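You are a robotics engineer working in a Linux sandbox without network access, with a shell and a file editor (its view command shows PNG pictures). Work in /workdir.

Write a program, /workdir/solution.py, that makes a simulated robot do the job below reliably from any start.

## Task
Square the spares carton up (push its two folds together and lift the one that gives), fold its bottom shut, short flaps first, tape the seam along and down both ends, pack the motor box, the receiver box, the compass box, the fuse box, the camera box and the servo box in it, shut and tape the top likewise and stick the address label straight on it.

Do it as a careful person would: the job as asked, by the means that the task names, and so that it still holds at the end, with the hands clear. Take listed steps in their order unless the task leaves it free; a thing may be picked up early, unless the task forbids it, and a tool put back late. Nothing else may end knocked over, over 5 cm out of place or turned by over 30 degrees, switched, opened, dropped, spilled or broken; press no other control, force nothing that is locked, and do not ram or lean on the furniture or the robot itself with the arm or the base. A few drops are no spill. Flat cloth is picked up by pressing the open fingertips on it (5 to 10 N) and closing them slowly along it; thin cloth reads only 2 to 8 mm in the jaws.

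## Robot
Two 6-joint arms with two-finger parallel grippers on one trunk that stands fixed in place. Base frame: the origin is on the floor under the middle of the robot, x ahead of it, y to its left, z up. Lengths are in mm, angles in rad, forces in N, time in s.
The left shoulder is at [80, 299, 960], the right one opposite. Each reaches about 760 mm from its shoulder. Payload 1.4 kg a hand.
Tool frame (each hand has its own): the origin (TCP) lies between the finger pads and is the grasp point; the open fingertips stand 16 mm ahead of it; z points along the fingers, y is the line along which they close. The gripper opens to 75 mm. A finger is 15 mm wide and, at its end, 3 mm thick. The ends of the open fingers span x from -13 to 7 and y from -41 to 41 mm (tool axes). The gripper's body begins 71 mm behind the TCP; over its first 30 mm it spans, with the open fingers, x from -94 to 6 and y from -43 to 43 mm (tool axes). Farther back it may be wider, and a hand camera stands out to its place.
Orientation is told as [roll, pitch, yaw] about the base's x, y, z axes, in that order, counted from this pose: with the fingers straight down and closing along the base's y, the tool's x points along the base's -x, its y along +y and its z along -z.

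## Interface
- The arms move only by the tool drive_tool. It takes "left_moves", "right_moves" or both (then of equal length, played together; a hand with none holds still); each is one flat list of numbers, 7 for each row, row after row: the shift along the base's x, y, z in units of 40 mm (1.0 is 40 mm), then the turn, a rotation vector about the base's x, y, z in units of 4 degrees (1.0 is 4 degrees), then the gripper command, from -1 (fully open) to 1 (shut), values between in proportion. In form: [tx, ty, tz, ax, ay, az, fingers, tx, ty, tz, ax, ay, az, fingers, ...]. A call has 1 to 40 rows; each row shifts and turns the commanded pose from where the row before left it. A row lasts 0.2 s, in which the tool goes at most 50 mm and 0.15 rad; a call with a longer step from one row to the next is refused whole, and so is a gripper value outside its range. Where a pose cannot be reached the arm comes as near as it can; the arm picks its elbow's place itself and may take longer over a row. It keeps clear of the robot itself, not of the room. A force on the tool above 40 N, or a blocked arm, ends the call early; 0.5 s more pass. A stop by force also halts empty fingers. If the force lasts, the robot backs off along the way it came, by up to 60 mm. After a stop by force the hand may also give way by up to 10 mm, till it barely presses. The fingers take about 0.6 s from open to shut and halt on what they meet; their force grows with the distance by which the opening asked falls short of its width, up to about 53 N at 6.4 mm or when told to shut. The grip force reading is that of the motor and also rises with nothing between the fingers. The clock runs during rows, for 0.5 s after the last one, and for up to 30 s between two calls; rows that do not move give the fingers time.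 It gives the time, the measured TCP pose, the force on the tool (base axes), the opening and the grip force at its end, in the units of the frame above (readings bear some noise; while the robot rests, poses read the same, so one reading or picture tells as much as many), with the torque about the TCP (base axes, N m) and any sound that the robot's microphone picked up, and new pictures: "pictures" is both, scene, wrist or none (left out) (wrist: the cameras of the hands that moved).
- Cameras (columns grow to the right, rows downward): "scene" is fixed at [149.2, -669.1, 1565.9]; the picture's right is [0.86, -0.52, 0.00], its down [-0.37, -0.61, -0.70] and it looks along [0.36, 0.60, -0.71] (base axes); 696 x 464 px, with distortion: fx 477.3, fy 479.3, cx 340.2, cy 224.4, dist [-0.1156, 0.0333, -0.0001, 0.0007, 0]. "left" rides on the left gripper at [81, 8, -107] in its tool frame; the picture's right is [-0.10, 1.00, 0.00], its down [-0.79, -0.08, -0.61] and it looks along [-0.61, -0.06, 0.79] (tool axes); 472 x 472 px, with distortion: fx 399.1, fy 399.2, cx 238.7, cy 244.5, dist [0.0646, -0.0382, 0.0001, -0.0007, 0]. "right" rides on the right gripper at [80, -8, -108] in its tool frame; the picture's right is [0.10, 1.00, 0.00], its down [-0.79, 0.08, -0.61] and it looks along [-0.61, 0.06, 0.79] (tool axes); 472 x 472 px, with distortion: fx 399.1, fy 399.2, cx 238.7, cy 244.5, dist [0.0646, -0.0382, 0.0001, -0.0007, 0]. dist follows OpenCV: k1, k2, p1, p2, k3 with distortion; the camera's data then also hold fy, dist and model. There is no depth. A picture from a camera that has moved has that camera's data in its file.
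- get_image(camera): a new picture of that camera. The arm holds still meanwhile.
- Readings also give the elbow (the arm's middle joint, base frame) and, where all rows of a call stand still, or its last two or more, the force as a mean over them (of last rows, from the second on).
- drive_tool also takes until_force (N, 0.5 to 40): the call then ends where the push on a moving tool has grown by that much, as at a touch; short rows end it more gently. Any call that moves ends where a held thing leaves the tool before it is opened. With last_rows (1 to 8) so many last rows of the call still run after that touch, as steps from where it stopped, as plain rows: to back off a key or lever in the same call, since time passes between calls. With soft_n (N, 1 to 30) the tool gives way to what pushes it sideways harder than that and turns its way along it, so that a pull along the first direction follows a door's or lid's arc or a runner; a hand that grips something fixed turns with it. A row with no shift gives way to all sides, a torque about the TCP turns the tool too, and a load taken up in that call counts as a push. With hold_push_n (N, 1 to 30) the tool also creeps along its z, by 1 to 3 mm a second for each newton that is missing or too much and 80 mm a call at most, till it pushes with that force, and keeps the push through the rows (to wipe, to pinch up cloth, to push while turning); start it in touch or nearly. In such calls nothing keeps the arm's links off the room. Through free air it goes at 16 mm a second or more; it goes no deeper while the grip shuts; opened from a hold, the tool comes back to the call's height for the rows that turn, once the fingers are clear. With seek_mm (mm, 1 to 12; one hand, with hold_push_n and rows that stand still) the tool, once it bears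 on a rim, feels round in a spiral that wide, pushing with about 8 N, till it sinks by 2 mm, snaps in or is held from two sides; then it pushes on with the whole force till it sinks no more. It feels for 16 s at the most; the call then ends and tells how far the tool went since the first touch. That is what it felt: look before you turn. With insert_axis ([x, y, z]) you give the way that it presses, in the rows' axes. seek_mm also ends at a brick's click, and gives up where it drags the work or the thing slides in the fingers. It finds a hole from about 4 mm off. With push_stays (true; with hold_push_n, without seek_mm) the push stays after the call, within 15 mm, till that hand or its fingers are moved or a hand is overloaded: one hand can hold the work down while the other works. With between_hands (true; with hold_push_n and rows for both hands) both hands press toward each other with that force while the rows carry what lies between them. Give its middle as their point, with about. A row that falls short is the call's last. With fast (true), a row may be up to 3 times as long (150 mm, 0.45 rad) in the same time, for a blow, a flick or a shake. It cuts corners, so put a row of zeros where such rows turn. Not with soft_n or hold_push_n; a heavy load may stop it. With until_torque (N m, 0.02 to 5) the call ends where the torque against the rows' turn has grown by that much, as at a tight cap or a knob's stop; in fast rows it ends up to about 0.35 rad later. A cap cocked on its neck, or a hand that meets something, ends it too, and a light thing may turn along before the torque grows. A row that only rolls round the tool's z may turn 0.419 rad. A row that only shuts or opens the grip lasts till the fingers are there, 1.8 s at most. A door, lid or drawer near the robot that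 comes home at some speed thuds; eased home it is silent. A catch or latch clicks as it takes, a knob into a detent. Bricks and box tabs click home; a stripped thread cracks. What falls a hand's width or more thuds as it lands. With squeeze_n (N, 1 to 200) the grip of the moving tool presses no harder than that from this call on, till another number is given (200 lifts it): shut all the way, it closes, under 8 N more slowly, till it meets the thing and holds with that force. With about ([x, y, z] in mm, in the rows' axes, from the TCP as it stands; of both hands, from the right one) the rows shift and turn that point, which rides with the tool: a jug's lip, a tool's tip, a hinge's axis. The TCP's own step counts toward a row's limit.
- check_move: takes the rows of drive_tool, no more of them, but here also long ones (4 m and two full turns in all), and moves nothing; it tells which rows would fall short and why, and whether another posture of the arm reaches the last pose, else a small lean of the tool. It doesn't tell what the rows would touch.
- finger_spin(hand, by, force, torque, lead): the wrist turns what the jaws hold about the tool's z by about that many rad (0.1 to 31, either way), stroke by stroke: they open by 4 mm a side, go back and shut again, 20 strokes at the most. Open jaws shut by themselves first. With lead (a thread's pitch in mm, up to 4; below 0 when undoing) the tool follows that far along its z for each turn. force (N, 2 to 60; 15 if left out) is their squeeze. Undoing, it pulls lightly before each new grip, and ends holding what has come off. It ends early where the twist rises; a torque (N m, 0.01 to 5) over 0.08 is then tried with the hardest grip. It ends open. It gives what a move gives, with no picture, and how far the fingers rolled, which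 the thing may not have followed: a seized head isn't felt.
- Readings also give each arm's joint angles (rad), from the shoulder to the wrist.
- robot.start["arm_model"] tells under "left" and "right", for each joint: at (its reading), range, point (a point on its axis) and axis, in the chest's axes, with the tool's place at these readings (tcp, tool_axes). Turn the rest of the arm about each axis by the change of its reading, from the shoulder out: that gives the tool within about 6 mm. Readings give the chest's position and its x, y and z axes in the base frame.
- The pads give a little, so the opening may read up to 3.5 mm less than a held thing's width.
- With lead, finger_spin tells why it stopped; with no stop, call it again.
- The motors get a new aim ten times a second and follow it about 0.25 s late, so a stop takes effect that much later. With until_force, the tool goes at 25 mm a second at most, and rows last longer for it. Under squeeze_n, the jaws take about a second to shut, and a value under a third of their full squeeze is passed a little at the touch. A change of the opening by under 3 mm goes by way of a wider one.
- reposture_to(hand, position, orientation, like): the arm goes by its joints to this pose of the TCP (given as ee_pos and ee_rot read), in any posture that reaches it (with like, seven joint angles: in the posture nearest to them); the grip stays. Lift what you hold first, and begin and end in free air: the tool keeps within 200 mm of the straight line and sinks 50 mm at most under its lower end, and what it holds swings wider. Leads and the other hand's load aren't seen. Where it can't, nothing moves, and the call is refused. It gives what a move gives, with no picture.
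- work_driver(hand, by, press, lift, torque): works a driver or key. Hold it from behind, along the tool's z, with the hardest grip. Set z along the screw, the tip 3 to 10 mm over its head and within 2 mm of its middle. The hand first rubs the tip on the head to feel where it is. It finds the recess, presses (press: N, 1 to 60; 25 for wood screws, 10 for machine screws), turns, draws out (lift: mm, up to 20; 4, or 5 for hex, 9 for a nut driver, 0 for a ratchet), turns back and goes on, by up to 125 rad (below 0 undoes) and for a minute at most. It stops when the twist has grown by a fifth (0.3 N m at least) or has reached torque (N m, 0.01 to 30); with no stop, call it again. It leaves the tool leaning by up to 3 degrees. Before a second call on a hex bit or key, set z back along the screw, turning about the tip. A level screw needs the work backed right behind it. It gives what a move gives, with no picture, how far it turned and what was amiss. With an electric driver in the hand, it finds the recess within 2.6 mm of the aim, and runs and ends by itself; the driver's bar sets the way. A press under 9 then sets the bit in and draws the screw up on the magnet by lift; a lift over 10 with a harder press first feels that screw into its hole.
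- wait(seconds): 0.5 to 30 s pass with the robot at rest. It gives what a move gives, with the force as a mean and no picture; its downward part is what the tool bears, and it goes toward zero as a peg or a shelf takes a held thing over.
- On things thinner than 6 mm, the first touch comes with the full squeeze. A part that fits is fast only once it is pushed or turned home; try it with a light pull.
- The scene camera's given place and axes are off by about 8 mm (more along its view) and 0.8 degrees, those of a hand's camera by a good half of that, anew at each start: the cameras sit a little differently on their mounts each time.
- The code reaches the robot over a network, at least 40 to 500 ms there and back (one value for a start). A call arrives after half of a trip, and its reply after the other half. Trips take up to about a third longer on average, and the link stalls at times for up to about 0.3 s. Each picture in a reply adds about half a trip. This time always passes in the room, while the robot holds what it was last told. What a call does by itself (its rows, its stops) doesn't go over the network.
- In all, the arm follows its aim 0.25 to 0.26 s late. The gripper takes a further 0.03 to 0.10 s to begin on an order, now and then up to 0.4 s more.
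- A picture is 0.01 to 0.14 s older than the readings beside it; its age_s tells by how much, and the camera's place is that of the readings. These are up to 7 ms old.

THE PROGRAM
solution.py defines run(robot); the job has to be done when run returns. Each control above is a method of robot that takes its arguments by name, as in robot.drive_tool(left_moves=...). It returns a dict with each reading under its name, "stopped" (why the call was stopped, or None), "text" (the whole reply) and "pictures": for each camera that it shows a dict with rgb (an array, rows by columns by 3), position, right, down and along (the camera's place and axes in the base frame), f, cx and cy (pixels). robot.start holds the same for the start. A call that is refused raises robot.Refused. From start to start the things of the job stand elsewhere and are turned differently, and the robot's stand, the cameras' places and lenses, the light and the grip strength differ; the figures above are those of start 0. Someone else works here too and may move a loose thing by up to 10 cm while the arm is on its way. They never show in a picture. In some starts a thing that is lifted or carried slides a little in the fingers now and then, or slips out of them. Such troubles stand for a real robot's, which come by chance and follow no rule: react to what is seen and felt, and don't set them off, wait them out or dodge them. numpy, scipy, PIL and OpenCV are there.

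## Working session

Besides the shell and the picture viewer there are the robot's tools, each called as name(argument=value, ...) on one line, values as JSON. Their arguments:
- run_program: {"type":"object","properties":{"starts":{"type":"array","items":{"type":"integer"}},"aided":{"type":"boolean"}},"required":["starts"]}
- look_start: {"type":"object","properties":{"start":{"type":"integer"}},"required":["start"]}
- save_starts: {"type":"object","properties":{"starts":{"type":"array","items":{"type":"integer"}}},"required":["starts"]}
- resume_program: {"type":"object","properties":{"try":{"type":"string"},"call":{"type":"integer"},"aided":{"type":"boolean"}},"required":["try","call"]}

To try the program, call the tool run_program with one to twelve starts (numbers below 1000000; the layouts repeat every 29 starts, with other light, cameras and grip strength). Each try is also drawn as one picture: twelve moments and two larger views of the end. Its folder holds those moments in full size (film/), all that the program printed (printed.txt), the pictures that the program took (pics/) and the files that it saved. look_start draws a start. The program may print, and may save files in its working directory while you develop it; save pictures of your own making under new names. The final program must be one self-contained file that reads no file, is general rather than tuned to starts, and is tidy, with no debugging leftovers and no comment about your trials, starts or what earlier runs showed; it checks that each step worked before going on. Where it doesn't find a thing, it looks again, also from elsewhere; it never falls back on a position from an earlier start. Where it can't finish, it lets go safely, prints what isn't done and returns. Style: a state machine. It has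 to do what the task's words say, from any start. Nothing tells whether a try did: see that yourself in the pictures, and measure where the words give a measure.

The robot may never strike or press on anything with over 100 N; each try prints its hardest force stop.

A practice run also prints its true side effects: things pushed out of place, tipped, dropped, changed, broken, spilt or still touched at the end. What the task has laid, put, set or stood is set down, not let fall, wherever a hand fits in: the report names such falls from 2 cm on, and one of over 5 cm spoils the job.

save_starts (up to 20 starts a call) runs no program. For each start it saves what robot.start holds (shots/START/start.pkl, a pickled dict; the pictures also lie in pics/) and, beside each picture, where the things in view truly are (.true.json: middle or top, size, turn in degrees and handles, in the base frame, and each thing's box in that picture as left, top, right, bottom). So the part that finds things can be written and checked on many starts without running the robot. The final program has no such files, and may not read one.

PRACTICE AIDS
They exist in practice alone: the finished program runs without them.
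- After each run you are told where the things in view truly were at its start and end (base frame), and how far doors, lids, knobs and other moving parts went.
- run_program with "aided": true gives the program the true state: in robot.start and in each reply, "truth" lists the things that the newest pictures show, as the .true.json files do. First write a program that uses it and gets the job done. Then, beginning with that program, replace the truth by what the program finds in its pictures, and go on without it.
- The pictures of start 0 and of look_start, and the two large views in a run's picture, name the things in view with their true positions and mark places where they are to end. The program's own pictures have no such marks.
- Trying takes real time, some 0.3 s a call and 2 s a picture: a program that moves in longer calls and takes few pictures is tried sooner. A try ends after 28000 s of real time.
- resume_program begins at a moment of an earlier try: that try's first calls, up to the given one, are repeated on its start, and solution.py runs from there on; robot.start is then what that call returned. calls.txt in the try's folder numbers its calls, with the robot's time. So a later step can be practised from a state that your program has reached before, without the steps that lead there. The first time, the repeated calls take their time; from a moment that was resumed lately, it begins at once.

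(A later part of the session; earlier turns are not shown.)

```bash
cd /workdir; sed -n 1,290p src/e_job.py
```

```text
from d_bench import *  # build: skip


# ---------------------------------------------------------------- the job

FLAT_PLACE, WORK_PLACE, LYING_PLACE, PACK_PLACE, LABEL_PLACE = np.array([(435, -15, 0), (440, -25, 0), (465, 15, 0), (440, 45, 0), (435, 40, 0)])
SEAM = 125.0
WORK_ZONES = [block((435, 0, TABLE), (470, 500, 400)), block((425, 0, TABLE), (230, 590, 400))]
BOX_LINE = 310.0
AGAIN_FROM = {'open_carton': 'square_carton', 'fetch_gun': 'fold_long_flaps', 'tape_seam': 'fold_long_flaps', 'stick_label': 'peel_label'}
# Each box's place in the carton (along the seam, away from the robot, over the floor), where it is gripped and how the hand leans.
SLOTS = {'servo': (26, 26, 0, -10, 2, 4), 'compass': (-30, 26, 0, 9, 11, 4), 'receiver': (29, -32, 0, -12, 2, -4),
         'fuse': (-29, -32, 0, 11, 11, -4), 'camera': (0, 26, 27, 0, 5, 4), 'motor': (0, -31, 24, 0, 5, -6)}


def table_of(x, xs, rows):
    return [np.interp(x, xs, column) for column in zip(*rows)]


def gun_grip(lean, at, camera):
    return Grip(vec(at, 33, -5), frame(swing(-Z, X, lean), camera), 22)


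CARRYING_GRIP, TAPING_GRIP = gun_grip(22, -195, -X), gun_grip(7, -184, X)


def box_grips(name):
    """Grips from above on a box, with their drawbacks."""
    size, grips = BOXES[name][0], []
    for quarter, lean, skew in product((0, 1), (0, 15, 30, 42), (0, -14, 14)):
        ahead = heading(90 * quarter + skew)
        place = -ahead * lean / 6 + max(size[2] - 4 - lean / 10, 22) * Z
        if size[1 - quarter] < 52 or not skew:
            grips.append((Grip(place, frame(swing(-Z, ahead, lean), -ahead), size[1 - quarter]), lean / 15 + abs(skew) / 3 + size[1 - quarter] / 5))
    return grips


def slot(carton, name):
    """A box in its place in the carton."""
    along, away, height = SLOTS[name][:3]
    top, seam, far = carton.lid()
    return Thing(name, top + along * seam + away * far + (height - 96) * Z, np.column_stack([seam, -far, Z]))


def packing_grip(name):
    size, (offset, lean, aside) = BOXES[name][0], SLOTS[name][3:]
    return Grip(vec(offset + 3, 0, size[2]), frame(swing(-Z, -X, lean), X), size[1])


def flap_aim(carton, out, angle, axes, press=0.0, radius=64.0, along=0.0):
    """The fingertips on the outer face (pressing below zero: the inner face) of the upper flap on the wall that faces `out`."""
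    end = abs(out @ carton.axes[:, 0]) > 0.5
    hinge = carton.place + (111.5 * out + 47 * Z if end else 81.5 * out + 50.5 * Z) - along * carton.axes[:, 0]
    face = swing(out, Z, angle) * (-1 if press < 0 else 1)
    return Aim.touching(hinge + radius * swing(Z, -out, angle) + 2 * face, face, axes, abs(press))


class Job(Bench):
    """The state machine: each state does one step, checks it and names the next state."""

    def __init__(self, robot):
        super().__init__(robot)
        self.visits, self.failures = Counter(), Counter()
        self.end = 'bottom'
        self.packed = []
        self.spread = False
        self.gun_home = self.gun_park = self.front = self.label_skew = None

    def run(self, state='survey'):
        while state:
            try:
                state = self.enter(state)
            except (Trouble, self.robot.Refused) as trouble:
                print(f'{state}: {trouble}')
                state = self.recover(state)

    def enter(self, state):
        self.visits[state, self.end] += 1
        if self.visits[state, self.end] > 24:
            raise Trouble('no headway')
        return getattr(self, state)()

    def recover(self, state):
        """Lets go safely after a step has failed, and names the state from which to try it again, if any."""
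        self.failures[state, self.end] += 1
        for step, side in product((self.back_off, self.empty_hand, self.rest), SIDE):
            with suppress(Trouble, self.robot.Refused):
                step(side)
        if self.failures[state, self.end] <= (8 if state in ('clear_boxes', 'pack') else 3):
            return AGAIN_FROM.get(state, state)
        print(f'Not done: {state.replace("_", " ")} (at the {self.end} of the carton) and all that follows it.')

    def back_off(self, side):
        arm = self.arms[side]
        now = replace(arm.now(), opening=arm.aim.opening)
        self.move(speed=80, **{side: [now, self.above(side, now, 30)]})

    def empty_hand(self, side):
        """Puts a held thing back where it lay; one that has slipped out is taken to lie under the hand."""
        if side in self.held:
            lay = self.held[side].lay
            try:
                self.check_hold(side)
            except Trouble:
                return self.release(side, lay.slid(self.arms[side].aim.place, 0), 75)
            self.put(side, lay)

    # ------------------------------------------------------------ making room

    def survey(self):
        self.look_round((0, 15, -15)[len(self.surveyed) // 15 % 3])
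        self.take_stock()
        self.gun_home = self.things['gun']
        self.front = min(300, *(b.corners()[:, 0].min() for name in ('gun', *BOXES) for b in self.things[name].blocks))
        return 'park_gun'

    def parking(self):
        """A pose for the tape gun that is out of the way, and in which it can be taken with either grip."""
        gun, blocks = self.gun_home, self.obstacles('gun')
        tried = []
        for x, y, degrees in self.random.uniform((self.front + 40, -520, -130), (600, -300, 130), (2500, 3)):
            goal = gun.slid((x, y), degrees)
            middles, radii = goal.balls()
            room = min(*((b.distance(middles) - radii).min() for b in (*WORK_ZONES, *self.things['feeder'].blocks[:1])),
                       middles[:-3, 0].min() - self.front, middles[:-3, 1].min() + 580)
            if room > 0:
                tried.append((goal, room))
        if not tried:
            raise Trouble('no room for the tape gun')
        slack = [self.slack('right', [grip.on(goal, 75).shifted(rise * Z) for goal, _ in tried], blocks + more) for rise in (0, 30)
                 for grip, more in [(CARRYING_GRIP, []), (TAPING_GRIP, standing(WORK_PLACE, SEAM, 0).blocks[:8])]]
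        worth = [min(room / 2, ease, 18) + min(room, 80) / 20 - norm(turn_of(goal.axes @ gun.axes.T)) for (goal, room), ease in zip(tried, np.min(slack, 0))]
        return tried[np.argmax(worth)][0]

    def park_gun(self):
        self.gun_park = self.parking()
        self.pick('right', 'gun', [(CARRYING_GRIP, 0)])
        self.put('right', self.gun_park)
        return 'clear_boxes'

    def free_spot(self, name, grip):
        """A pose for the held box that is out of the way, and from which it can be packed."""
        blocks = self.obstacles()
        others = np.array([thing.place for thing in self.things.values()])
        spots = self.random.uniform((self.front + 40, BOX_LINE + 5, TABLE), (590, 530, TABLE), (1200, 3))
        room = np.minimum(norm(spots[:, None] - others, axis=-1).min(1) - 78, np.min([b.distance(spots) for b in blocks], 0) - 48)
        goals = [Thing(name, spot, about(2, self.random.uniform(0, 7))) for spot in spots[room > 0]]
        if not goals:
            raise Trouble(f'no room for the {name} box')
        room = np.minimum(room[room > 0], self.slack('left', [grip.on(goal, 75) for goal in goals], blocks))
        blocks += standing(PACK_PLACE, SEAM, 90).blocks
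        later = np.max([self.slack('left', [packing_grip(name).on(goal.slid(goal.place, degrees), 75) for goal in goals], blocks)
                        for degrees in (0, 180)], 0)
        edge = [norm(goal.place[:2] - (410, 380)) for goal in goals]
        return goals[np.argmax(3 * np.minimum(room, 8) + np.minimum(room, 18) / 2 + np.clip(later, 0, 15) + np.divide(edge, 50))]

    def draw_nearer(self, name):
        """Slides a box that is too far off to be gripped toward the arm, under the fingertips."""
        box, blocks = self.find('left', name), self.obstacles(name)
        course = bearing(box.place - self.left.chain.foot)
        pull = max((-70 * heading(course + aside) for aside in (0, -20, 20, -40, 40, -60, 60)),
                   key=lambda pull: min(45, *(b.distance(box.place + pull * share) for b in blocks for share in (0.6, 1))))
        on = self.left.eased(Aim.touching(box.at(0, 0, BOXES[name][0][2]) - pull / 12, Z, pointing(course, 45)))
        self.travel(left=self.above('left', on, 25))
        dragging = 2 * unit(pull) - 5 * Z
        self.move(speed=60, left=[on.shifted(10 * Z), on, on.pushing(-5 * Z), on.pushing(dragging), on.shifted(pull).pushing(dragging),
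                                  on.shifted(pull), on.shifted(pull + 40 * Z)])
        self.things[name] = box.slid(box.place + pull, 0)
        self.find('left', name)

    def restage(self, name):
        """Moves a box out of the way, to where it is easy to take."""
        if self.best_grip('left', self.things[name], box_grips(name))[0] < 3:
            return self.draw_nearer(name)
        self.pick('left', name, box_grips(name))
        self.put('left', self.free_spot(name, self.held['left'].grip))

    def clear_boxes(self):
        in_way = [name for name in BOXES if self.things[name].place[1] < BOX_LINE]
        if not in_way:
            return 'centre_carton'
        self.restage(min(in_way, key=lambda name: norm(self.things[name].place - self.left.chain.foot)))
        return 'clear_boxes'

    def centre_carton(self):
        """Slides the flat carton under two fingertips till it lies straight between the arms."""
        carton = self.find_carton()
        angle = wrap(-90 - bearing(carton.axes[:, 0]))
        if norm((FLAT_PLACE - carton.place)[:2]) < 20 and abs(angle) < 7:
            return 'open_carton'
        angle = np.clip(angle, -60, 60)
        limit = min(self.things['sheet'].at(0, y, 0)[0] for y in (-210, 210)) - 20
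        poses = [carton]
        for share, turned in [(0.5, 0), (1, 0.2), (1, 0.4), (1, 0.6), (1, 0.8), (1, 1)]:
            pose = carton.slid(carton.place + share * (FLAT_PLACE - carton.place), turned * angle)
            poses.append(pose.slid(pose.place - X * max(0, *(b.corners()[:, 0].max() - limit for b in pose.blocks)), 0))
        ways = {}
        for side, arm in self.arms.items():
            local = (100 * SIDE[side] * heading(90 - angle / 2) + np.clip(390 - carton.place[0], 0, 60) * heading(-angle / 2) + 4 * Z) @ carton.axes
            spots = [pose.at(*local) for pose in poses]
            aims = [arm.eased(Aim.touching(spot, Z, pointing(bearing(spot - arm.chain.foot), 62)), margin=0.25) for spot in spots]
            pulls = [2 * (b - a) / max(norm(b - a), 8) for a, b in zip(spots[:1] + spots, spots)]
            ways[side] = [aims[0], *(aim.pushing(pull - 4.5 * Z) for aim, pull in zip(aims, pulls)), aims[-1], aims[-1].shifted(40 * Z)]
        self.travel(**{side: way[0].shifted(30 * Z) for side, way in ways.items()})
        self.move(speed=70, **ways)
        self.things['carton'] = poses[-1]
        return 'centre_carton'

    # ------------------------------------------------------------ squaring

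    def beside_fold(self, along, height, tilt, force=(0, 0, 0), ahead=0.0):
        """Fingertips by the lying carton, measured from the middle of the wall that it lies on; they point rightward by `tilt`."""
        carton = self.things['carton']
        u, v, _ = carton.axes.T
        spot = vec(*carton.wall('front')[0][:2], TABLE + height) + along * u
        return Aim.at(spot, frame(swing(-Z, u, tilt) + ahead * v, -v), 0, force, vec(0, 0, 16))

    def sheared(self, shear):
        carton = self.things['carton']
        u, _, w = carton.axes.T
        return replace(carton, place=carton.wall('front')[0] + 80 * swing(u, w, shear), shear=shear)

    def open_carton(self):
        """Pushes the two folds together and lifts the left one, which breaks the creases."""
        u = self.things['carton'].axes[:, 0]

        def pinch(angle, press, gap=0.0, height=0.0):
            along, rise = 110 - 220 * cos(rad(angle)), 220 * sin(rad(angle))
            line, down = unit((270 - along) * u - rise * Z), -2 * Z * (height == 0)
            return (self.beside_fold(along - 2 - gap, rise + height, max(25, 5 + 0.45 * angle), press * line + down * (angle == 0)),
                    self.beside_fold(273 + gap, height, min(5, 50 - 0.85 * angle), down - press * (line @ u) * u))

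        def follow(speed, *steps):
            self.move(speed=speed, **dict(zip(SIDE, map(list, zip(*(pinch(*step) for step in steps))))))

        self.travel(**dict(zip(SIDE, pinch(0, 0, 18, 30))))
        follow(60, (0, 0, 14, 1), (0, 0, 14), (0, 0), (0, 18))
        follow(50, (5, 18), (10, 15), (14, 8), (30, 5))
        follow(80, (45, 4.5), (60, 4), (75, 3.5), (90, 3), (90, 0), (75, 0), (60, 0), (45, 0), (30, 0), (30, 0, 40, 25))
        self.things['carton'] = self.sheared(13)
        return 'square_carton'

    def square_carton(self):
        """Stands the end walls up and folds them well past square, so that they spring back to square."""
        carton = self.find_carton(*(self.sheared(shear) for shear in (self.things['carton'].shear, 55, FLAT_SHEAR)))
        if carton.shear < 7:
            return 'centre_carton'
        if carton.shear > 70:
            return 'stand_carton'
        u = carton.axes[:, 0]

        def astride(angle, push=0.0, press=0.0, off=0.0):
            """One fingertip on the right wall and one on or over the top, with the fold between them."""
            fold = 110 * X + 3 * Z + 160 * swing(X, Z, angle) + (4 + off) * swing(X, Z, angle / 2)
            tilt = np.interp(angle, (75, 100, 136), (35, 27, 19))
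            tip = fold - 23 * swing(X, Z, max(angle, 55)) + 25 * swing(-X, Z, tilt)
            return self.beside_fold(tip[0], tip[2], -tilt, push * swing(u, Z, angle + 90) - press * Z, 0.6).opened(50)

        stop = self.beside_fold(-116, 1, 42, -2 * Z)
        self.travel(left=stop.backed(35).shifted(-8 * u), right=astride(carton.shear, off=55))
        self.move(speed=70, left=[stop.shifted(-8 * u), stop], right=[astride(carton.shear, off=20), astride(carton.shear)])
        self.move(speed=70, right=[astride(angle, *table_of(angle, (75, 104), [(3, 0), (1.5, 9)])) for angle in np.linspace(carton.shear + 5, 104, 9)])
        self.move(left=[stop.shifted(-5 * u), stop.backed(90), self.left.eased(stop.backed(200))])
        self.move(speed=50, rest=2, right=[astride(angle, *table_of(angle, (104, 120), [(1.5, 9), (0, 8)]))
                                           for angle in (112, 120, 128, 136)])
        self.move(speed=70, right=[*(astride(angle) for angle in (136, 123, 110)), astride(90, off=10), astride(85, off=60)])
        self.things['carton'] = self.sheared(85)
        return 'square_carton'

    # ------------------------------------------------------------ turning the carton

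    def carry(self, way, seams, speed=70):
        """Clamps the end walls between the fingertips, like a wheel on its axle, and takes that axle along a way."""
        def clamp(side, spot, seam, press, gap=0.0):
            sign = SIDE[side]
            out = sign * heading(seam)
            course, dip = table_of(sign * (seam - 90), (-35, 0, 35), [(40, 22), (28, 20), (15, 31)])
            axes = pointing(bearing(-out) + sign * course, dip, -60 * sign)
            return self.arms[side].eased(Aim.touching(spot + (113 + gap) * out, out, axes, press), 20)

        first, last = (way[0], seams[0]), (way[-1], seams[-1])
        self.travel(**{side: clamp(side, *first, 0, 28) for side in SIDE})
        self.move(speed=50, **{side: [clamp(side, *first, 0), clamp(side, *first, 6)] for side in SIDE})
        for spot, seam in zip(way[1:], seams[1:]):
            if abs(norm(self.left.reached() - self.right.reached()) - 226) > 22:
                raise Trouble('the carton is not between the fingertips')
            self.move(speed=speed, rest=1, **{side: clamp(side, spot, seam, 6) for side in SIDE})
        self.move(speed=50, **{side: [clamp(side, *last, 0), clamp(side, *last, 0, 28)] for side in SIDE})

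    def tumble(self, offset, goal):
```

```bash
cd /workdir; sed -n 290,560p src/e_job.py
```

```text
    def tumble(self, offset, goal):
        """Lifts the carton by its near side, so that it swings a quarter turn, and sets it down as the goal."""
        carton = self.things['carton']
        seam, far = heading(carton.seam), heading(goal.seam - 90)
        axle, end = carton.place - 62 * heading(carton.seam - 90) + offset * Z, goal.place + 62 * Z + offset * far
        high = TABLE + 8 + max(norm(np.cross(b.corners() - axle, seam), axis=1).max() for b in carton.blocks)
        self.carry([axle, vec(*axle[:2], high), vec(*end[:2], high) - 25 * far, end - 2 * Z], [carton.seam, carton.seam, goal.seam, goal.seam])
        self.things['carton'] = goal
        if self.find_carton(goal, carton.slid(end + 62 * far, goal.seam - carton.seam)).axes[:, 1] @ goal.axes[:, 1] < 0.5:
            raise Trouble('the carton has not swung over')

    def stand_carton(self):
        """Stands the lying carton up: at first on its top flaps, later on its taped bottom."""
        place, lower = (WORK_PLACE, 0) if self.end == 'bottom' else (PACK_PLACE, 90)
        self.tumble(0, standing(place, SEAM, lower, 180 - self.things['carton'].shear))
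        return 'fold_short_flaps' if self.end == 'bottom' else 'spread_flaps'

    def lay_carton(self):
        """Lays the carton on its side, the open top toward the robot."""
        axes = np.column_stack([-heading(105), heading(15), Z])
        self.tumble(-12, replace(self.find_carton(), place=LYING_PLACE + (TABLE + 83) * Z, axes=axes))
        self.end, self.spread = 'top', False
        return 'stand_carton'

    def shift(self, place, seam, within=18.0):
        """Slides the standing carton to a place, unless it is near enough."""
        for _ in range(3):
            carton = self.find_carton()
            goal = carton.slid(place, seam - carton.seam)
            if norm(goal.place - carton.place) < within and abs(seam - carton.seam) < within / 3:
                return carton
            self.carry([carton.place + 8 * Z, (carton.place + goal.place) / 2 + 16 * Z, goal.place + 10 * Z], np.linspace(carton.seam, seam, 3))
            self.things['carton'] = goal
        raise Trouble('the carton does not go to its place')

    # ------------------------------------------------------------ folding

    def spread_flaps(self):
        """Bends the short flaps outward, so that the hand has room in the carton."""
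        carton = self.shift(PACK_PLACE, SEAM, 24)
        _, seam, _ = carton.lid()
        axes = {'left': pointing(carton.seam - 180, 68), 'right': pointing(carton.seam - 90, 55)}

        def on_flap(side, angle, press=0.01):
            return flap_aim(carton, SIDE[side] * seam, -angle, axes[side], -press, 62)

        self.travel(**{side: on_flap(side, -22).shifted(50 * Z) for side in SIDE})
        self.move(speed=70, **{side: [on_flap(side, -22), on_flap(side, -5)] + [
            on_flap(side, angle, np.interp(angle, (0, 40, 75, 100), (3, 7, 5.5, 4))) for angle in range(10, 116, 15)] for side in SIDE})
        self.move(**{side: [on_flap(side, angle) for angle in (115, 90, 65, 40, 15)] + [on_flap(side, 0).shifted(45 * Z)] for side in SIDE})
        self.things['carton'], self.spread = carton.folded(short=-38), True
        return 'pack'

    def fold_short_flaps(self):
        """Folds both short flaps right down into the carton, so that they spring back no farther than level."""
        carton = self.find_carton()
        _, seam, far = carton.lid()
        leans = {'left': [(42, 22, -10), (45, 22, -10), (57, 0, 3), (12, -2, 4), (0, 0, 0)],
                 'right': [(40, 40, 26), (36, 38, 26), (46, 13, 20), (11, 1, 4), (0, 8, 0)]}
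        starts = {side: carton.flaps[FLAPS.index((side, 1))] for side in SIDE}

        def on_flap(side, angle, pressing=1.0):
            out = SIDE[side] * seam
            lean, aside, spin = table_of(angle, (-40, 0, 90, 165, 178), leans[side])
            press = np.interp(angle - starts[side], (0, 25, 50, 75, 100, 130), (0, 1.5, 3, 3.5, 3.5, 3.4) if self.spread else (0, 6.5, 7.5, 5.8, 4, 3.4))
            axes = frame(swing(swing(-Z, -out, lean), far, aside), out) @ about(2, rad(spin))
            return self.arms[side].eased(flap_aim(carton, out, angle, axes, pressing * press), 20, 0.02)

        self.travel(**{side: arm.eased(on_flap(side, starts[side]).shifted(30 * SIDE[side] * seam)) for side, arm in self.arms.items()})
        self.move(speed=60, **{side: [on_flap(side, angle) for angle in np.linspace(starts[side], 128, 14)] for side in SIDE})
        short = 0
        for side, arm in self.arms.items():
            self.move(speed=50, rest=2, **{side: [on_flap(side, angle) for angle in (140, 152, 165, 176)]})
            short = max(short, (arm.aim.spot - arm.reached()) @ seam * SIDE[side])
            self.move(speed=80, **{side: [on_flap(side, angle) for angle in (165, 152, 140, 128)]})
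        self.move(**{side: [on_flap(side, angle, 0) for angle in np.linspace(128, 25, 8)] for side in SIDE})
        self.things['carton'], self.spread = replace(carton.folded(short=92), shear=90.0), True
        if short > 16:
            raise Trouble('a short flap does not go down')
        return 'fold_long_flaps'

    def fold_long_flaps(self):
        """Folds both long flaps down; then the left hand holds them with a finger on each."""
        carton = self.shift(WORK_PLACE, SEAM)
        top, seam, far = carton.lid()

        def on_flap(side, angle):
            course, dip, roll = table_of(angle, (0, 90), {'left': [(-34, 25, -48), (0, 52, 0)], 'right': [(111, 27, -68), (112, 41, -78)]}[side])
            press = np.interp(angle, (0, 15, 30, 50, 70, 90), (0, 5.5, 8, 6.5, 5.3, 6.5))
            return flap_aim(carton, SIDE[side] * far, angle, pointing(carton.seam - 180 + course, dip, roll), press, 62, 16 * SIDE[side])

        def holding(opening, press):
            return Aim.touching(top + 16 * seam + (19 - opening / 2) * far + 2 * Z, Z, pointing(carton.seam - 180, 52), press, opening)

        self.travel(**{side: on_flap(side, -20) for side in SIDE})
        self.move(speed=50, rest=1, **{side: [on_flap(side, angle) for angle in range(0, 91, 10)] for side in SIDE})
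        self.things['carton'] = carton.folded(long=90)
        self.play([{'left': holding(opening, 6.5)} for opening in (8, 16, 24, 32, 38, 38)])
        self.move(left=holding(38, 17))
        self.move(right=[self.right.aim.shifted(0 * Z), self.right.aim.shifted(40 * Z - 50 * far)])
        if abs(self.left.reached()[2] - self.left.aim.spot[2]) > 9:
            raise Trouble('the long flaps do not lie flat')
        return 'fetch_gun'

    # ------------------------------------------------------------ taping

    def fetch_gun(self):
        carton = self.things['carton']
        if not self.locate([self.gaze('right', carton.place, 320), self.view('scene'), self.view('left')], [carton]):
            raise Trouble('the carton does not look shut')
        self.pick('right', 'gun', [(TAPING_GRIP, 0)])
        if norm(turn_of(self.held['right'].grip.axes @ TAPING_GRIP.axes.T)) > rad(10):
            self.put('right', self.gun_park)
            return 'fetch_gun'
        return 'tape_seam'

    def tape_seam(self):
        """Rolls the tape up the right end, along the seam and down the left end, and cuts it by tilting the gun."""
        carton, grip = self.things['carton'], self.held['right'].grip
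        top, seam, far = carton.lid()

        def roller(along, height, pitch, force=(0, 0)):
            ahead = swing(-seam, -Z, pitch)
            gun = Thing('gun', top + along * seam + height * Z, np.column_stack([ahead, np.cross(ahead, far), -far]))
            return grip.on(gun, 0, force[0] * seam + force[1] * Z)

        self.travel(right=roller(-165, -20, 108))
        grip = self.regard_hold('right', self.view('scene'), self.view('left'))
        self.move(speed=60, right=roller(-140, -50, 108))
        self.home_in('right')
        self.move(speed=50, rest=1, right=[roller(-126, -50, 108), roller(-126, -50, 108, (5, 0))])
        self.move(speed=50, right=[roller(-126, -40, 108, (5, 1)), roller(-126, -8, 108, (5, 1))])
        self.move(speed=50, right=[roller(-126, -8, 108, (0, 1)), roller(-126, 22, 110, (0, 1)), roller(-100, 26, 112, (1, 0)),
                                   roller(-100, 14, 112, (1, 0)), roller(-100, 14, 112, (1, -6)), roller(-45, 14, 115, (1, -6))])
        corner = Aim.touching(top + 85 * seam + 64 * far + 2 * Z, Z, pointing(carton.seam - 208, 22, -32), 16)
        self.move(left=[self.left.aim.shifted(0 * Z), self.left.aim.shifted(25 * Z + 15 * seam), corner.shifted(25 * Z), corner.shifted(0 * Z), corner])
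        self.move(speed=60, right=[roller(30, 14, 88, (1, -6)), roller(100, 14, 58, (1, -6))])
        self.move(speed=50, right=[roller(100, 14, 56, (1, 0)), roller(128, 16, 40, (1, 0)), roller(130, -10, 37, (0, -1)),
                                   roller(126, -12, 37, (-5, -1)), roller(126, -55, 37, (-5, -1))])
        self.heard = ''
        for pitch in (50, 60, 70, 80):
            if 'snap' not in self.heard:
                self.move(speed=50, right=roller(126, -55, pitch, (-4, 0)))
        self.move(right=[self.right.aim.shifted(0 * Z), self.right.aim.shifted(30 * seam), self.right.aim.shifted(30 * seam + 90 * Z)],
                  left=[corner.shifted(0 * Z), corner.shifted(35 * Z + 40 * far)])
        if 'snap' not in self.heard:
            raise Trouble('the tape was not cut')
        return 'stow_gun'

    def stow_gun(self):
        self.put('right', self.gun_park)
        return 'lay_carton' if self.end == 'bottom' else 'turn_for_label'

    # ------------------------------------------------------------ packing

    def pack(self):
        """Puts the next box in its place: four side by side and two on top, all clear of the short flaps' swing."""
        name = next(name for name in SLOTS if name not in self.packed)
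        carton = self.things['carton'] if self.packed else self.find_carton()
        grip = packing_grip(name)
        self.rest('right')
        if self.best_grip('left', self.things[name], [(grip, 0)])[0] < 4:
            self.restage(name)
            return 'pack'
        self.pick('left', name, [(grip, 0)])
        goal = slot(carton, name)
        aim = grip.on(goal.varied(vec(0, 0, 0, -SLOTS[name][5], 0, 0)))
        aside = 8 * np.sign(SLOTS[name][0]) * goal.axes[:, 0] * (len(self.packed) % 2)
        way = [self.left.eased(aim.shifted(aside * (height < 50) + height * Z)) for height in np.linspace(TABLE + 190 - goal.place[2], 32, 4)]
        self.travel(left=way[0])
        self.move(left=way[1:])
        self.home_in('left')
        sits = self.regard_hold('left').thing(name, aim)
        aim = aim.shifted(goal.middle - sits.middle)
        self.move(speed=40, rest=1, left=[aim.shifted(aside + 28 * Z), aim.shifted(aside + 7 * Z), aim.shifted(6 * Z)])
        self.home_in('left')
        self.move(speed=40, left=aim.shifted(-2 * Z))
        self.release('left', goal, grip.width + 8)
        self.packed.append(name)
        del self.things[name]
        self.move(left=[step.opened(grip.width + 8) for step in (aim.shifted(22 * Z), *way[-2::-1])])
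        return 'pack' if len(self.packed) < len(SLOTS) else 'fold_short_flaps'

    # ------------------------------------------------------------ labelling

    def label_pinch(self, skew, dip, opening=0.0):
        """The fingers above and below the label's overhanging end, askew to its length."""
        feeder = self.things['feeder']
        return Aim.at(feeder.at(-47, -skew / 6, 0), pointing(bearing(feeder.axes[:, 0]) + skew, dip, 90), opening, point=vec(-3, 0, 8))

    def least_dip(self, skew):
        dips = np.arange(8, 46, 2)
        slack = np.min([self.slack('right', [self.label_pinch(skew, dip, 24).backed(back) for dip in dips], TRUNK) for back in (0, 25)], 0)
        return dips[np.argmax(slack > 5)] if slack.max() > 5 else 90

    def turn_for_label(self):
        """Turns the carton to suit the way in which the right hand can best take the label."""
        self.label_skew = min(range(-30, 36, 5), key=lambda skew: max(self.least_dip(skew), 12) + abs(skew) / 8)
        self.shift(LABEL_PLACE, 92 - self.label_skew)
        return 'return_gun'

    def return_gun(self):
        self.pick('right', 'gun', [(CARRYING_GRIP, 0)])
        self.put('right', self.gun_home)
        return 'peel_label'

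    def peel_label(self):
        feeder, arm = self.find('right', 'feeder'), self.right
        pinch = self.label_pinch(self.label_skew, max(self.least_dip(self.label_skew), 10), 24)
        self.travel(right=arm.eased(pinch.backed(40)))
        self.move(speed=50, right=pinch.backed(24))
        self.home_in('right')
        self.move(speed=40, right=pinch)
        self.fingers('right', 0, 3)
        self.move(speed=40, right=[arm.eased(arm.aim.shifted(rise * Z - back * feeder.axes[:, 0]), margin=0.02)
                                   for back, rise in [(12, 3), (30, 14), (35, 45), (35, 110)]])
        return 'stick_label'

    def stick_label(self):
        """Holds the label just over its place, pins it with the left hand, lets it go and rubs it down."""
        carton, arm, skew = self.things['carton'], self.right, self.label_skew
        top, seam, far = carton.lid()
        goal = Thing('label', top + 2 * Z - 30 * far - 25 * seam, np.column_stack([seam, -far, Z]))
        flat = Aim.at(goal.at(-47, -skew / 6, 0), pointing(carton.seam + skew, 0, 90), point=vec(-3, 0, 8))
        grip = Grip.of(goal, flat, 0)
        aim = Aim.at(flat.spot + 9 * Z, pointing(carton.seam + skew, 11, 90), point=flat.point)
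        arm.load = grip.load('label')
        self.travel(right=aim.shifted(60 * Z))
        self.home_in('right')
        views = [self.gaze('left', goal.place + 50 * Z, 220, (50, 80)), self.view('scene')]
        finding, = self.sight.fit(views, [(grip.thing('label', arm.now()), vec(8, 8, 8, 6, 12, 8))], [carton], (28, 18, 12, 8, 5, 3))
        if finding.support < 0.4:
            raise Trouble('the label is not in the fingers')
        spin = turn(Z * rad(wrap(bearing(goal.axes[:, 1]) - bearing(finding.thing.axes[:, 1]))))
        reach = spin @ (finding.thing.place - arm.reached())
        aim = Aim.at(goal.place + 9 * Z - norm(reach) * heading(bearing(reach)), spin @ aim.axes, point=aim.point)
        self.move(speed=35, right=[aim.shifted(45 * Z), aim])
        arm.load = Load()

        def rub(along, across, press=5.0):
            return Aim.touching(goal.at(along, across, 0), Z, pointing(-65, 55, -20), press)

        self.travel(left=rub(15, 0).shifted(35 * Z))
        self.move(speed=50, rest=1, left=[rub(15, 0, 0), rub(15, 0)])
        self.fingers('right', 10)
        self.move(speed=35, right=[arm.aim.backed(15), arm.eased(arm.aim.backed(50))])
        self.rest('right')
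        self.move(speed=60, left=[rub(*spot) for spot in [(48, 0), (48, 29), (15, 15), (0, 29), (-48, 29), (-15, 10), (-48, 0), (-15, -10),
                                                          (-48, -29), (0, -29), (15, -15), (48, -29), (48, -29, 0)]])
        self.move(left=self.left.aim.shifted(40 * Z))
        self.things['label'] = goal
        return 'retire'

    def retire(self):
        self.rest(*SIDE)


def run(robot):
    Job(robot).run()
```

```bash
cd /workdir; cat dev/dj.py; cat dev/lg; cat dev/sim.py; cat dev/ld.py dev/ed.py dev/sh.py
```

```text
"""development wrapper round the job: logging, truth, snapshots, offline fake"""
import os; os.environ.setdefault('OMP_NUM_THREADS','1')
import sys,glob,pickle,time,builtins,traceback,types
sys.path[:0]=['/workdir/src','/workdir/dev']
from e_job import *
from see import truths
np.set_printoptions(precision=2, suppress=True, linewidth=200)
I=lambda v:'['+' '.join(f'{x+0:.0f}' for x in np.round(v)+0)+']'
PARTS=[('upper',4),('fore',9),('wrist',11),('tip',21),('finger',33),('fbase',41),('body',47),('motor',50),('rod',54),('cam',55),('load',999)]
def key(r): return np.r_[r['clock'],r['left_ee_pos'],r['right_ee_pos']]
def show(t): return f"{t.name}{I(t.middle)}"+(f" D{t.seam:.0f} sh{t.shear:.0f} fl{I(t.flaps)}" if t.name=='carton' else f" y{bearing(t.axes[:,0]):.0f}")
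class Spy:
    def __init__(s,robot,job): s.r=robot; s.job=job; s.start=robot.start; s.Refused=robot.Refused
    def __getattr__(s,k):
        def call(**a):
            r=getattr(s.r,k)(**a); s.job.n+=1; s.job.keep(r); return r
        return call
class Dev(Job):
    cheat=True; stop=None
    def __init__(s,robot):
        super().__init__(robot); s.robot=Spy(robot,s); s.n=0; s.truth={}; s.shift_=(np.zeros(3),np.eye(3)); s.clock=0; s.state='survey'; s.keep(robot.start)
        for v in s.surveyed: v.n=0
    def say(s,*a):
        with open('log.txt','a') as f: builtins.print(*a,file=f)
    def dump(s,x):
        with open('log.pkl','ab') as f: pickle.dump(x,f)
    def keep(s,r):
        for t in r.get('truth') or []: s.truth[t['name']]=dict(t,n=s.n)
        s.clock=r.get('clock',s.clock)
        s.dump(dict({k:v for k,v in r.items() if k!='pictures'},n=s.n,joints={h:a.joints for h,a in s.arms.items()},widths={h:a.width for h,a in s.arms.items()},pictures={c:{k:v for k,v in P.items() if k!='rgb'} for c,P in (r.get('pictures') or {}).items()}))
        for c,P in (r.get('pictures') or {}).items(): cv2.imwrite(f'p{s.n:03d}_{c}.png',np.ascontiguousarray(P['rgb'][:,:,::-1]))
    def true(s,name,since):
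        T=[t for t in s.truth.values() if t['n']>=since and {'feeder':'label'}.get(name,name) in t['name']]
        t=truths(T).get(name) if T else None
        if t is None: return
        p,R=s.shift_; t=replace(t,name=name,place=R@t.place+p,axes=R@t.axes)
        if name=='carton' and abs(t.axes[2,1])>.7:
            if t.axes[2,1]<0: t=replace(t,axes=t.axes*[1,-1,-1],shear=180-t.shear,flaps=t.flaps[[6,5,4,7,2,1,0,3]])
            if t.axes[:,0]@heading(100)>0: t=replace(t,axes=t.axes*[-1,1,-1],flaps=t.flaps[[2,3,0,1,6,7,4,5]])
        return t
    def miss(s,a,t):
        if t is None: return '?'
        per=360/len(a.likes()); o=f"d{I(a.middle-t.middle)}{wrap(bearing(a.axes[:,0])-bearing(t.axes[:,0]),per):+.0f}"
        if a.name=='carton': o+=f" true sh{t.shear:.0f} fl{I(t.flaps)}".replace('nan','.')+(f' TILT{np.degrees(np.arccos(abs(t.axes[2]).max())):.0f}' if abs(t.axes[2]).max()<.998 else '')
        return o
    def angles(s):
        o=[]
        for k,t in s.truth.items():
            if t['n']==s.n and 'now' in t:
                if 'wall' in k: o.append(f"th={180-t['now'] if 'back' in k else t['now']:.0f}")
                elif abs(t['now'])>3 and abs(t['now']-90)>3: o.append(''.join(w[0] for w in k.split()[2:4])+f"={t['now']:.0f}")
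        return ' '.join(sorted(set(o)))
    def view(s,c):
        v=super().view(c); v.n=s.n; return v
    def travel(s,**g):
        s.quiet=True
        try: super().travel(**g)
        finally: s.quiet=False
    quiet=False; mute=('park_gun','clear_boxes','centre_carton','stow_gun','return_gun')
    def send(s,**a):
        r=super().send(**a); out=f"#{s.n}"
        for h,arm in s.arms.items():
            if h+'_moves' in a: out+=f" {h[0].upper()}{I(arm.reached())} e{I(arm.reached()-arm.aim.spot)} F{I(arm.force+arm.load.weight*Z)} w{arm.width:.0f}"
        ex=' '.join(l for l in r['text'].split('\n') if not l.startswith(('clock','left_','right_','chest','left joints','right joints'))).replace('out of reach, approached as far as the arm can','')[:220]
        if ex.strip() or not (s.quiet or s.state in s.mute): s.say('  '+out,s.angles(),'!! '+ex if ex.strip() else '')
        return r
    def take_stock(s):
        super().take_stock(); s.surveyed=[]
        P=[(t.middle,s.true(k,0).middle) for k,t in s.things.items() if k!='sheet' and s.true(k,0)]; A,B=np.array(P).transpose(1,0,2); a,b=[(Q-Q.mean(0))[:,:2]@[1,1j] for Q in (A,B)]
        R=about(2,np.angle((a*b.conj()).sum())); s.shift_=((A.mean(0)-R@B.mean(0))*[1,1,0],R)
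        s.say(' stock',I(s.shift_[0]),show(s.things['sheet']),*[k[:3]+s.miss(t,s.true(k,0))[:16] for k,t in s.things.items() if k!='sheet'])
    def locate(s,views,guesses,*a):
        s.dump(dict(locate=[v.n for v in views],guesses=guesses,things=dict(s.things),errors=s.sight.errors,true=s.true(guesses[0].name,views[0].n),state=s.state))
        f=super().locate(views,guesses,*a); t=s.true(guesses[0].name,views[0].n)
        s.say(f' see{[v.n for v in views]}',show(f)+' '+s.miss(f,t) if f else 'NONE '+(show(t) if t else ''),f'sup{s.best.support:.2f}/{s.best.count}')
        if s.cheat and t and t.name=='carton' and (f is None or norm(f.place-t.place)>8 or abs(wrap(f.seam-t.seam))>4) and abs(t.axes[2]).max()>.99:
            s.say(' !! CHEAT'); g=guesses[0]; f=s.things['carton']=replace(t,axes=g.slid(t.place,t.seam-g.seam).axes,flaps=np.where(np.isnan(t.flaps),g.flaps,t.flaps))
        return f
    def regard_hold(s,side,*v):
        name,g0=s.held[side].lay.name,s.held[side].grip; g=super().regard_hold(side,*v); T=[t for t in s.truth.values() if t['n']>=s.n-len(v) and name in t['name']]; p,R=s.shift_
        s.say(f' hold#{s.n}',name,I(g.place-g0.place),I(np.degrees(turn_of(g.axes@g0.axes.T))),'d'+I(g.thing(name,s.arms[side].now()).middle-R@T[0]['centre']-p) if T else '?',f'sup{s.best.support:.2f}/{s.best.count}'); return g
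    def enter(s,state):
        if s.stop and s.stop(s,state): return None
        s.state=state
        if state!='survey' and not s.__dict__.pop('resumed',0):
            r=s.robot.wait(seconds=.5); pickle.dump({k:v for k,v in vars(s).items() if k not in('robot','stop','cheat')},open(f'state{s.n}.pkl','wb')); np.save(f'state{s.n}.npy',key(r))
        s.say(f'== {state} #{s.n} t={s.clock:.0f}')
        return super().enter(state)
    limit=2
    def recover(s,state):
        s.say('!! TROUBLE',sys.exc_info()[1]); [s.view(c) for c in DOUBTS]
        if sum(s.failures.values())>=s.limit: return None
        return super().recover(state)
    @property
    def best(s): return max(LAST[-3:],key=lambda f:(f.thing is s.things.get(f.thing.name),f is LAST[-1]))
LAST=[]; _fit=Sight.fit
def fit(s,*a,**k):
    r=_fit(s,*a,**k); LAST.append(r[0]); return r
Sight.fit=fit
def go(robot,stop=None,cheat=True,cls=Dev,state=None):
    j=cls(robot); j.stop=stop; j.cheat=cheat
    if robot.start['clock']>1:
        f=min(sorted(glob.glob('/workdir/runs/*/state*.npy'))[::-1],key=lambda f:norm(np.load(f)-key(robot.start))); vars(j).update(pickle.load(open(f[:-3]+'pkl','rb'))); j.resumed=1; j.say('resumed',f,norm(np.load(f)-key(robot.start)).round(1))
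    state=state or j.state
    try:
        j.run(state)
    except Trouble as e: j.say('!! TROUBLE',e); [j.view(c) for c in DOUBTS]
    except Exception: j.say('!! '+traceback.format_exc()); [j.view(c) for c in DOUBTS]
    j.say(f'== end #{j.n} t={j.clock:.0f}')
#!/bin/bash
# lg RUN [width] [from-state]
for d in $(ls -d /workdir/runs/${1}*); do echo "--- $(basename $d)"; awk -v s="== ${3:-survey}" 'index($0,s)==1{on=1} on||(/!!/&&!/heard: (rip|snap)/)' $d/log.txt | cut -c1-${2:-170} | sed 's/ th=8[5-9]//; s/ th=9[0-5]//; s/ th=2 //; s/  */ /g'; done
"""kinematic dry run over layouts: python3 dev/sim.py 0 1 2 | all"""
import sys; sys.path.insert(0,'/workdir/dev')
from dj import *
from multiprocessing import Pool
LAY=pickle.load(open('/workdir/dev/layouts.pkl','rb'))
for s_,p in {6:(402,-271),16:(452,-371)}.items(): g=LAY[1]['gun']; LAY[s_]['gun']=g.slid(p,0)
LAY[24]["feeder"]=LAY[24]["feeder"].slid((590,-420),0)
class Fake:
    class Refused(Exception): pass
    def __init__(s,n): s.start=dict(pickle.load(open(f'/workdir/shots/{n}/start.pkl','rb')),pictures={})
class Sim(Job):
    def __init__(s,n): super().__init__(Fake(n)); s.lay=LAY[n]; s.t=0; s.out=[]; s.state=''; s.pics=0; s.trav=False
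    def view(s,c): s.pics+=1
    def take_stock(s):
        s.things=dict(s.lay)
        for h,a in s.arms.items(): a.chain=true_chain(h,s.random.normal(size=17)*DOUBTS[h]); a.aim=a.aim_of(a.wanted,75)
        s.sight.fit=lambda v,w,*a,**k:[Finding(w[0][0],99,1,np.zeros(6))]
    def locate(s,v,g,*a): s.things[g[0].name]=g[0]; return g[0]
    def send(s,**a):
        s.t+=.9+.2*max(len(v) for k,v in a.items() if 'moves' in k)/7; s.heard+='snap rip'
        for h,arm in s.arms.items(): arm.joints=arm.posture(arm.aim); arm.width=max(arm.aim.opening,s.wide.get(h,0))
        return dict(stopped=None,text='')
    wide={}
    def best_grip(s,side,*a): r=super().best_grip(side,*a); s.wide={**s.wide,side:r[2].width}; return r
    def travel(s,**g):
        s.trav=True; t=time.time()
        try: super().travel(**g)
        except Trouble as e: s.out.append(f'    goal {[(h,I(a.spot),I(np.degrees(s.arms[h].posture(a))),s.worst(h,[a]),s.worst(h,[s.arms[h].aim])) for h,a in g.items()]}'); raise
        finally: s.trav=False
        if time.time()-t>4: s.out.append(f'  slow plan {s.state} {time.time()-t:.0f}s')
    def worst(s,h,A,*but):
        g=s.gaps(h,np.array([s.arms[h].posture(a) for a in A]),A[0].opening,s.obstacles(*but),False)[0]; g[:,11:21]+=12; g[:,21:33]+=6; i,j=np.unravel_index(g.argmin(),g.shape); return round(g[i,j]),[n for n,k in PARTS if j<k][0],int(i)
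    def play(s,rows,**o):
        for h in rows[0]:
            m=[s.arms[h].margin(r[h]) for r in rows]; i=int(np.argmin(m)); ln=[f.lineno for f in traceback.extract_stack() if 'e_job' in f.filename][-1]
            if m[i]<0: s.out.append(f'  {s.state}:{ln} {h} limit {m[i]:.2f} row {i}/{len(rows)} {I(rows[i][h].spot)} q{I(np.degrees(s.arms[h].motors(rows[i][h])[0]))}')
            if not s.trav and len(rows[0])==1:
                w=s.worst(h,[r[h] for r in rows],*([] if s.state in('pack','tape_seam','stick_label','peel_label') else ['carton']),*(['gun',*BOXES] if rows[0][h].opening==0 and len(rows)==4 else []))
                if w[0]<0: s.out.append(f'  {s.state}:{ln} {h} gap {w}/{len(rows)}')
        super().play(rows,**o)
    def enter(s,state):
        s.state=state; s.visits[state,s.end]+=1
        if s.visits[state,s.end]>25: raise Trouble('loop')
        return getattr(s,state)()
    def draw_nearer(s,n): s.visits['drag','']+=1; super().draw_nearer(n)
def one(n):
    j=Sim(n%29); j.random=np.random.default_rng(n); t=time.time()
    try: j.run()
    except Trouble as e: j.out.append(f'  !! {j.state}: {e}')
    return '\n'.join([f"{n}: t={j.t:.0f} cpu={time.time()-t:.0f} pics={j.pics} clear={j.visits['clear_boxes','bottom']-1} pack={j.visits['pack','top']} drag={j.visits['drag','']} park={show(j.gun_park) if j.gun_park else ''} skew={j.label_skew}",*j.out])
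if __name__=='__main__':
    with Pool(2) as p:
        for r in p.imap(one,range(29) if sys.argv[1]=='all' else map(int,sys.argv[1:])): builtins.print(r,flush=True)
import sys; sys.path.insert(0,'/workdir/dev')
from dj import *
def load(run):
    d=sorted(glob.glob(f'/workdir/runs/{run}*'))[0]; f=open(d+'/log.pkl','rb'); L=[]
    while True:
        try: L.append(pickle.load(f))
        except EOFError: return d,{r['n']:r for r in L if 'n' in r},[r for r in L if 'locate' in r]
def state(run,n): return pickle.load(open(sorted(glob.glob(f'/workdir/runs/{run}*'))[0]+f'/state{n}.pkl','rb'))
def view(d,R,n,errors):
    r=R[n]; c,P=list(r['pictures'].items())[0]
    v=View(c,dict(P,rgb=cv2.imread(f'{d}/p{n:03d}_{c}.png')[:,:,::-1]),{h:types.SimpleNamespace(joints=r['joints'][h],width=r['widths'][h]) for h in SIDE}); v.settle(errors); v.n=n; return v
import glob
def R(x,y,count=1):
    hits=[f for f in glob.glob('/workdir/src/*.py')+['/workdir/dev/dj.py'] if __import__('os').path.exists(f) and x in open(f).read()]
    assert len(hits)==1,(hits,x); s=open(hits[0]).read(); assert count is None or s.count(x)==count,(s.count(x),x); open(hits[0],'w').write(s.replace(x,y))
def D(name,new):
    """replace a whole def (method or function) by name"""
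    import re
    hits=[(f,m) for f in glob.glob('/workdir/src/*.py') for m in re.finditer(r'^( *)def '+name+r'\(',open(f).read(),re.M)]
    assert len(hits)==1,(name,hits); f,m=hits[0]; s=open(f).read(); n=len(m.group(1))
    e=re.compile(r'\n+(?= {0,%d}\S)|\n*\Z'%n).search(s,m.end()); new=new.strip('\n')
    open(f,'w').write(s[:m.start()]+new+(s[e.start():] if new else s[e.end():]))
import sys,cv2,glob,numpy as np
R=glob.glob(f'/workdir/runs/{sys.argv[1]}*')[0]; H=int(sys.argv[2]); cols=int(sys.argv[3]); ims=[]
for a in sys.argv[4:]:
    c={'s':'scene','S':'scene','l':'left','r':'right'}[a[-1]]; im=cv2.imread(f'{R}/p{int(a[:-1]):03d}_{c}.png')
    if im is None: print('missing',a); continue
    if a[-1]=='s': im=im[90:350,190:450]
    im=cv2.resize(im,(int(im.shape[1]*H/im.shape[0]),H),interpolation=cv2.INTER_AREA if H<im.shape[0] else cv2.INTER_CUBIC)
    cv2.putText(im,a,(4,16),0,.55,(0,0,255),2); ims.append(im)
rows=[np.hstack(ims[i:i+cols]) for i in range(0,len(ims),cols)]; W=max(r.shape[1] for r in rows)
cv2.imwrite('/workdir/v/a.png',np.vstack([np.pad(r,((0,0),(0,W-r.shape[1]),(0,0))) for r in rows]))
```

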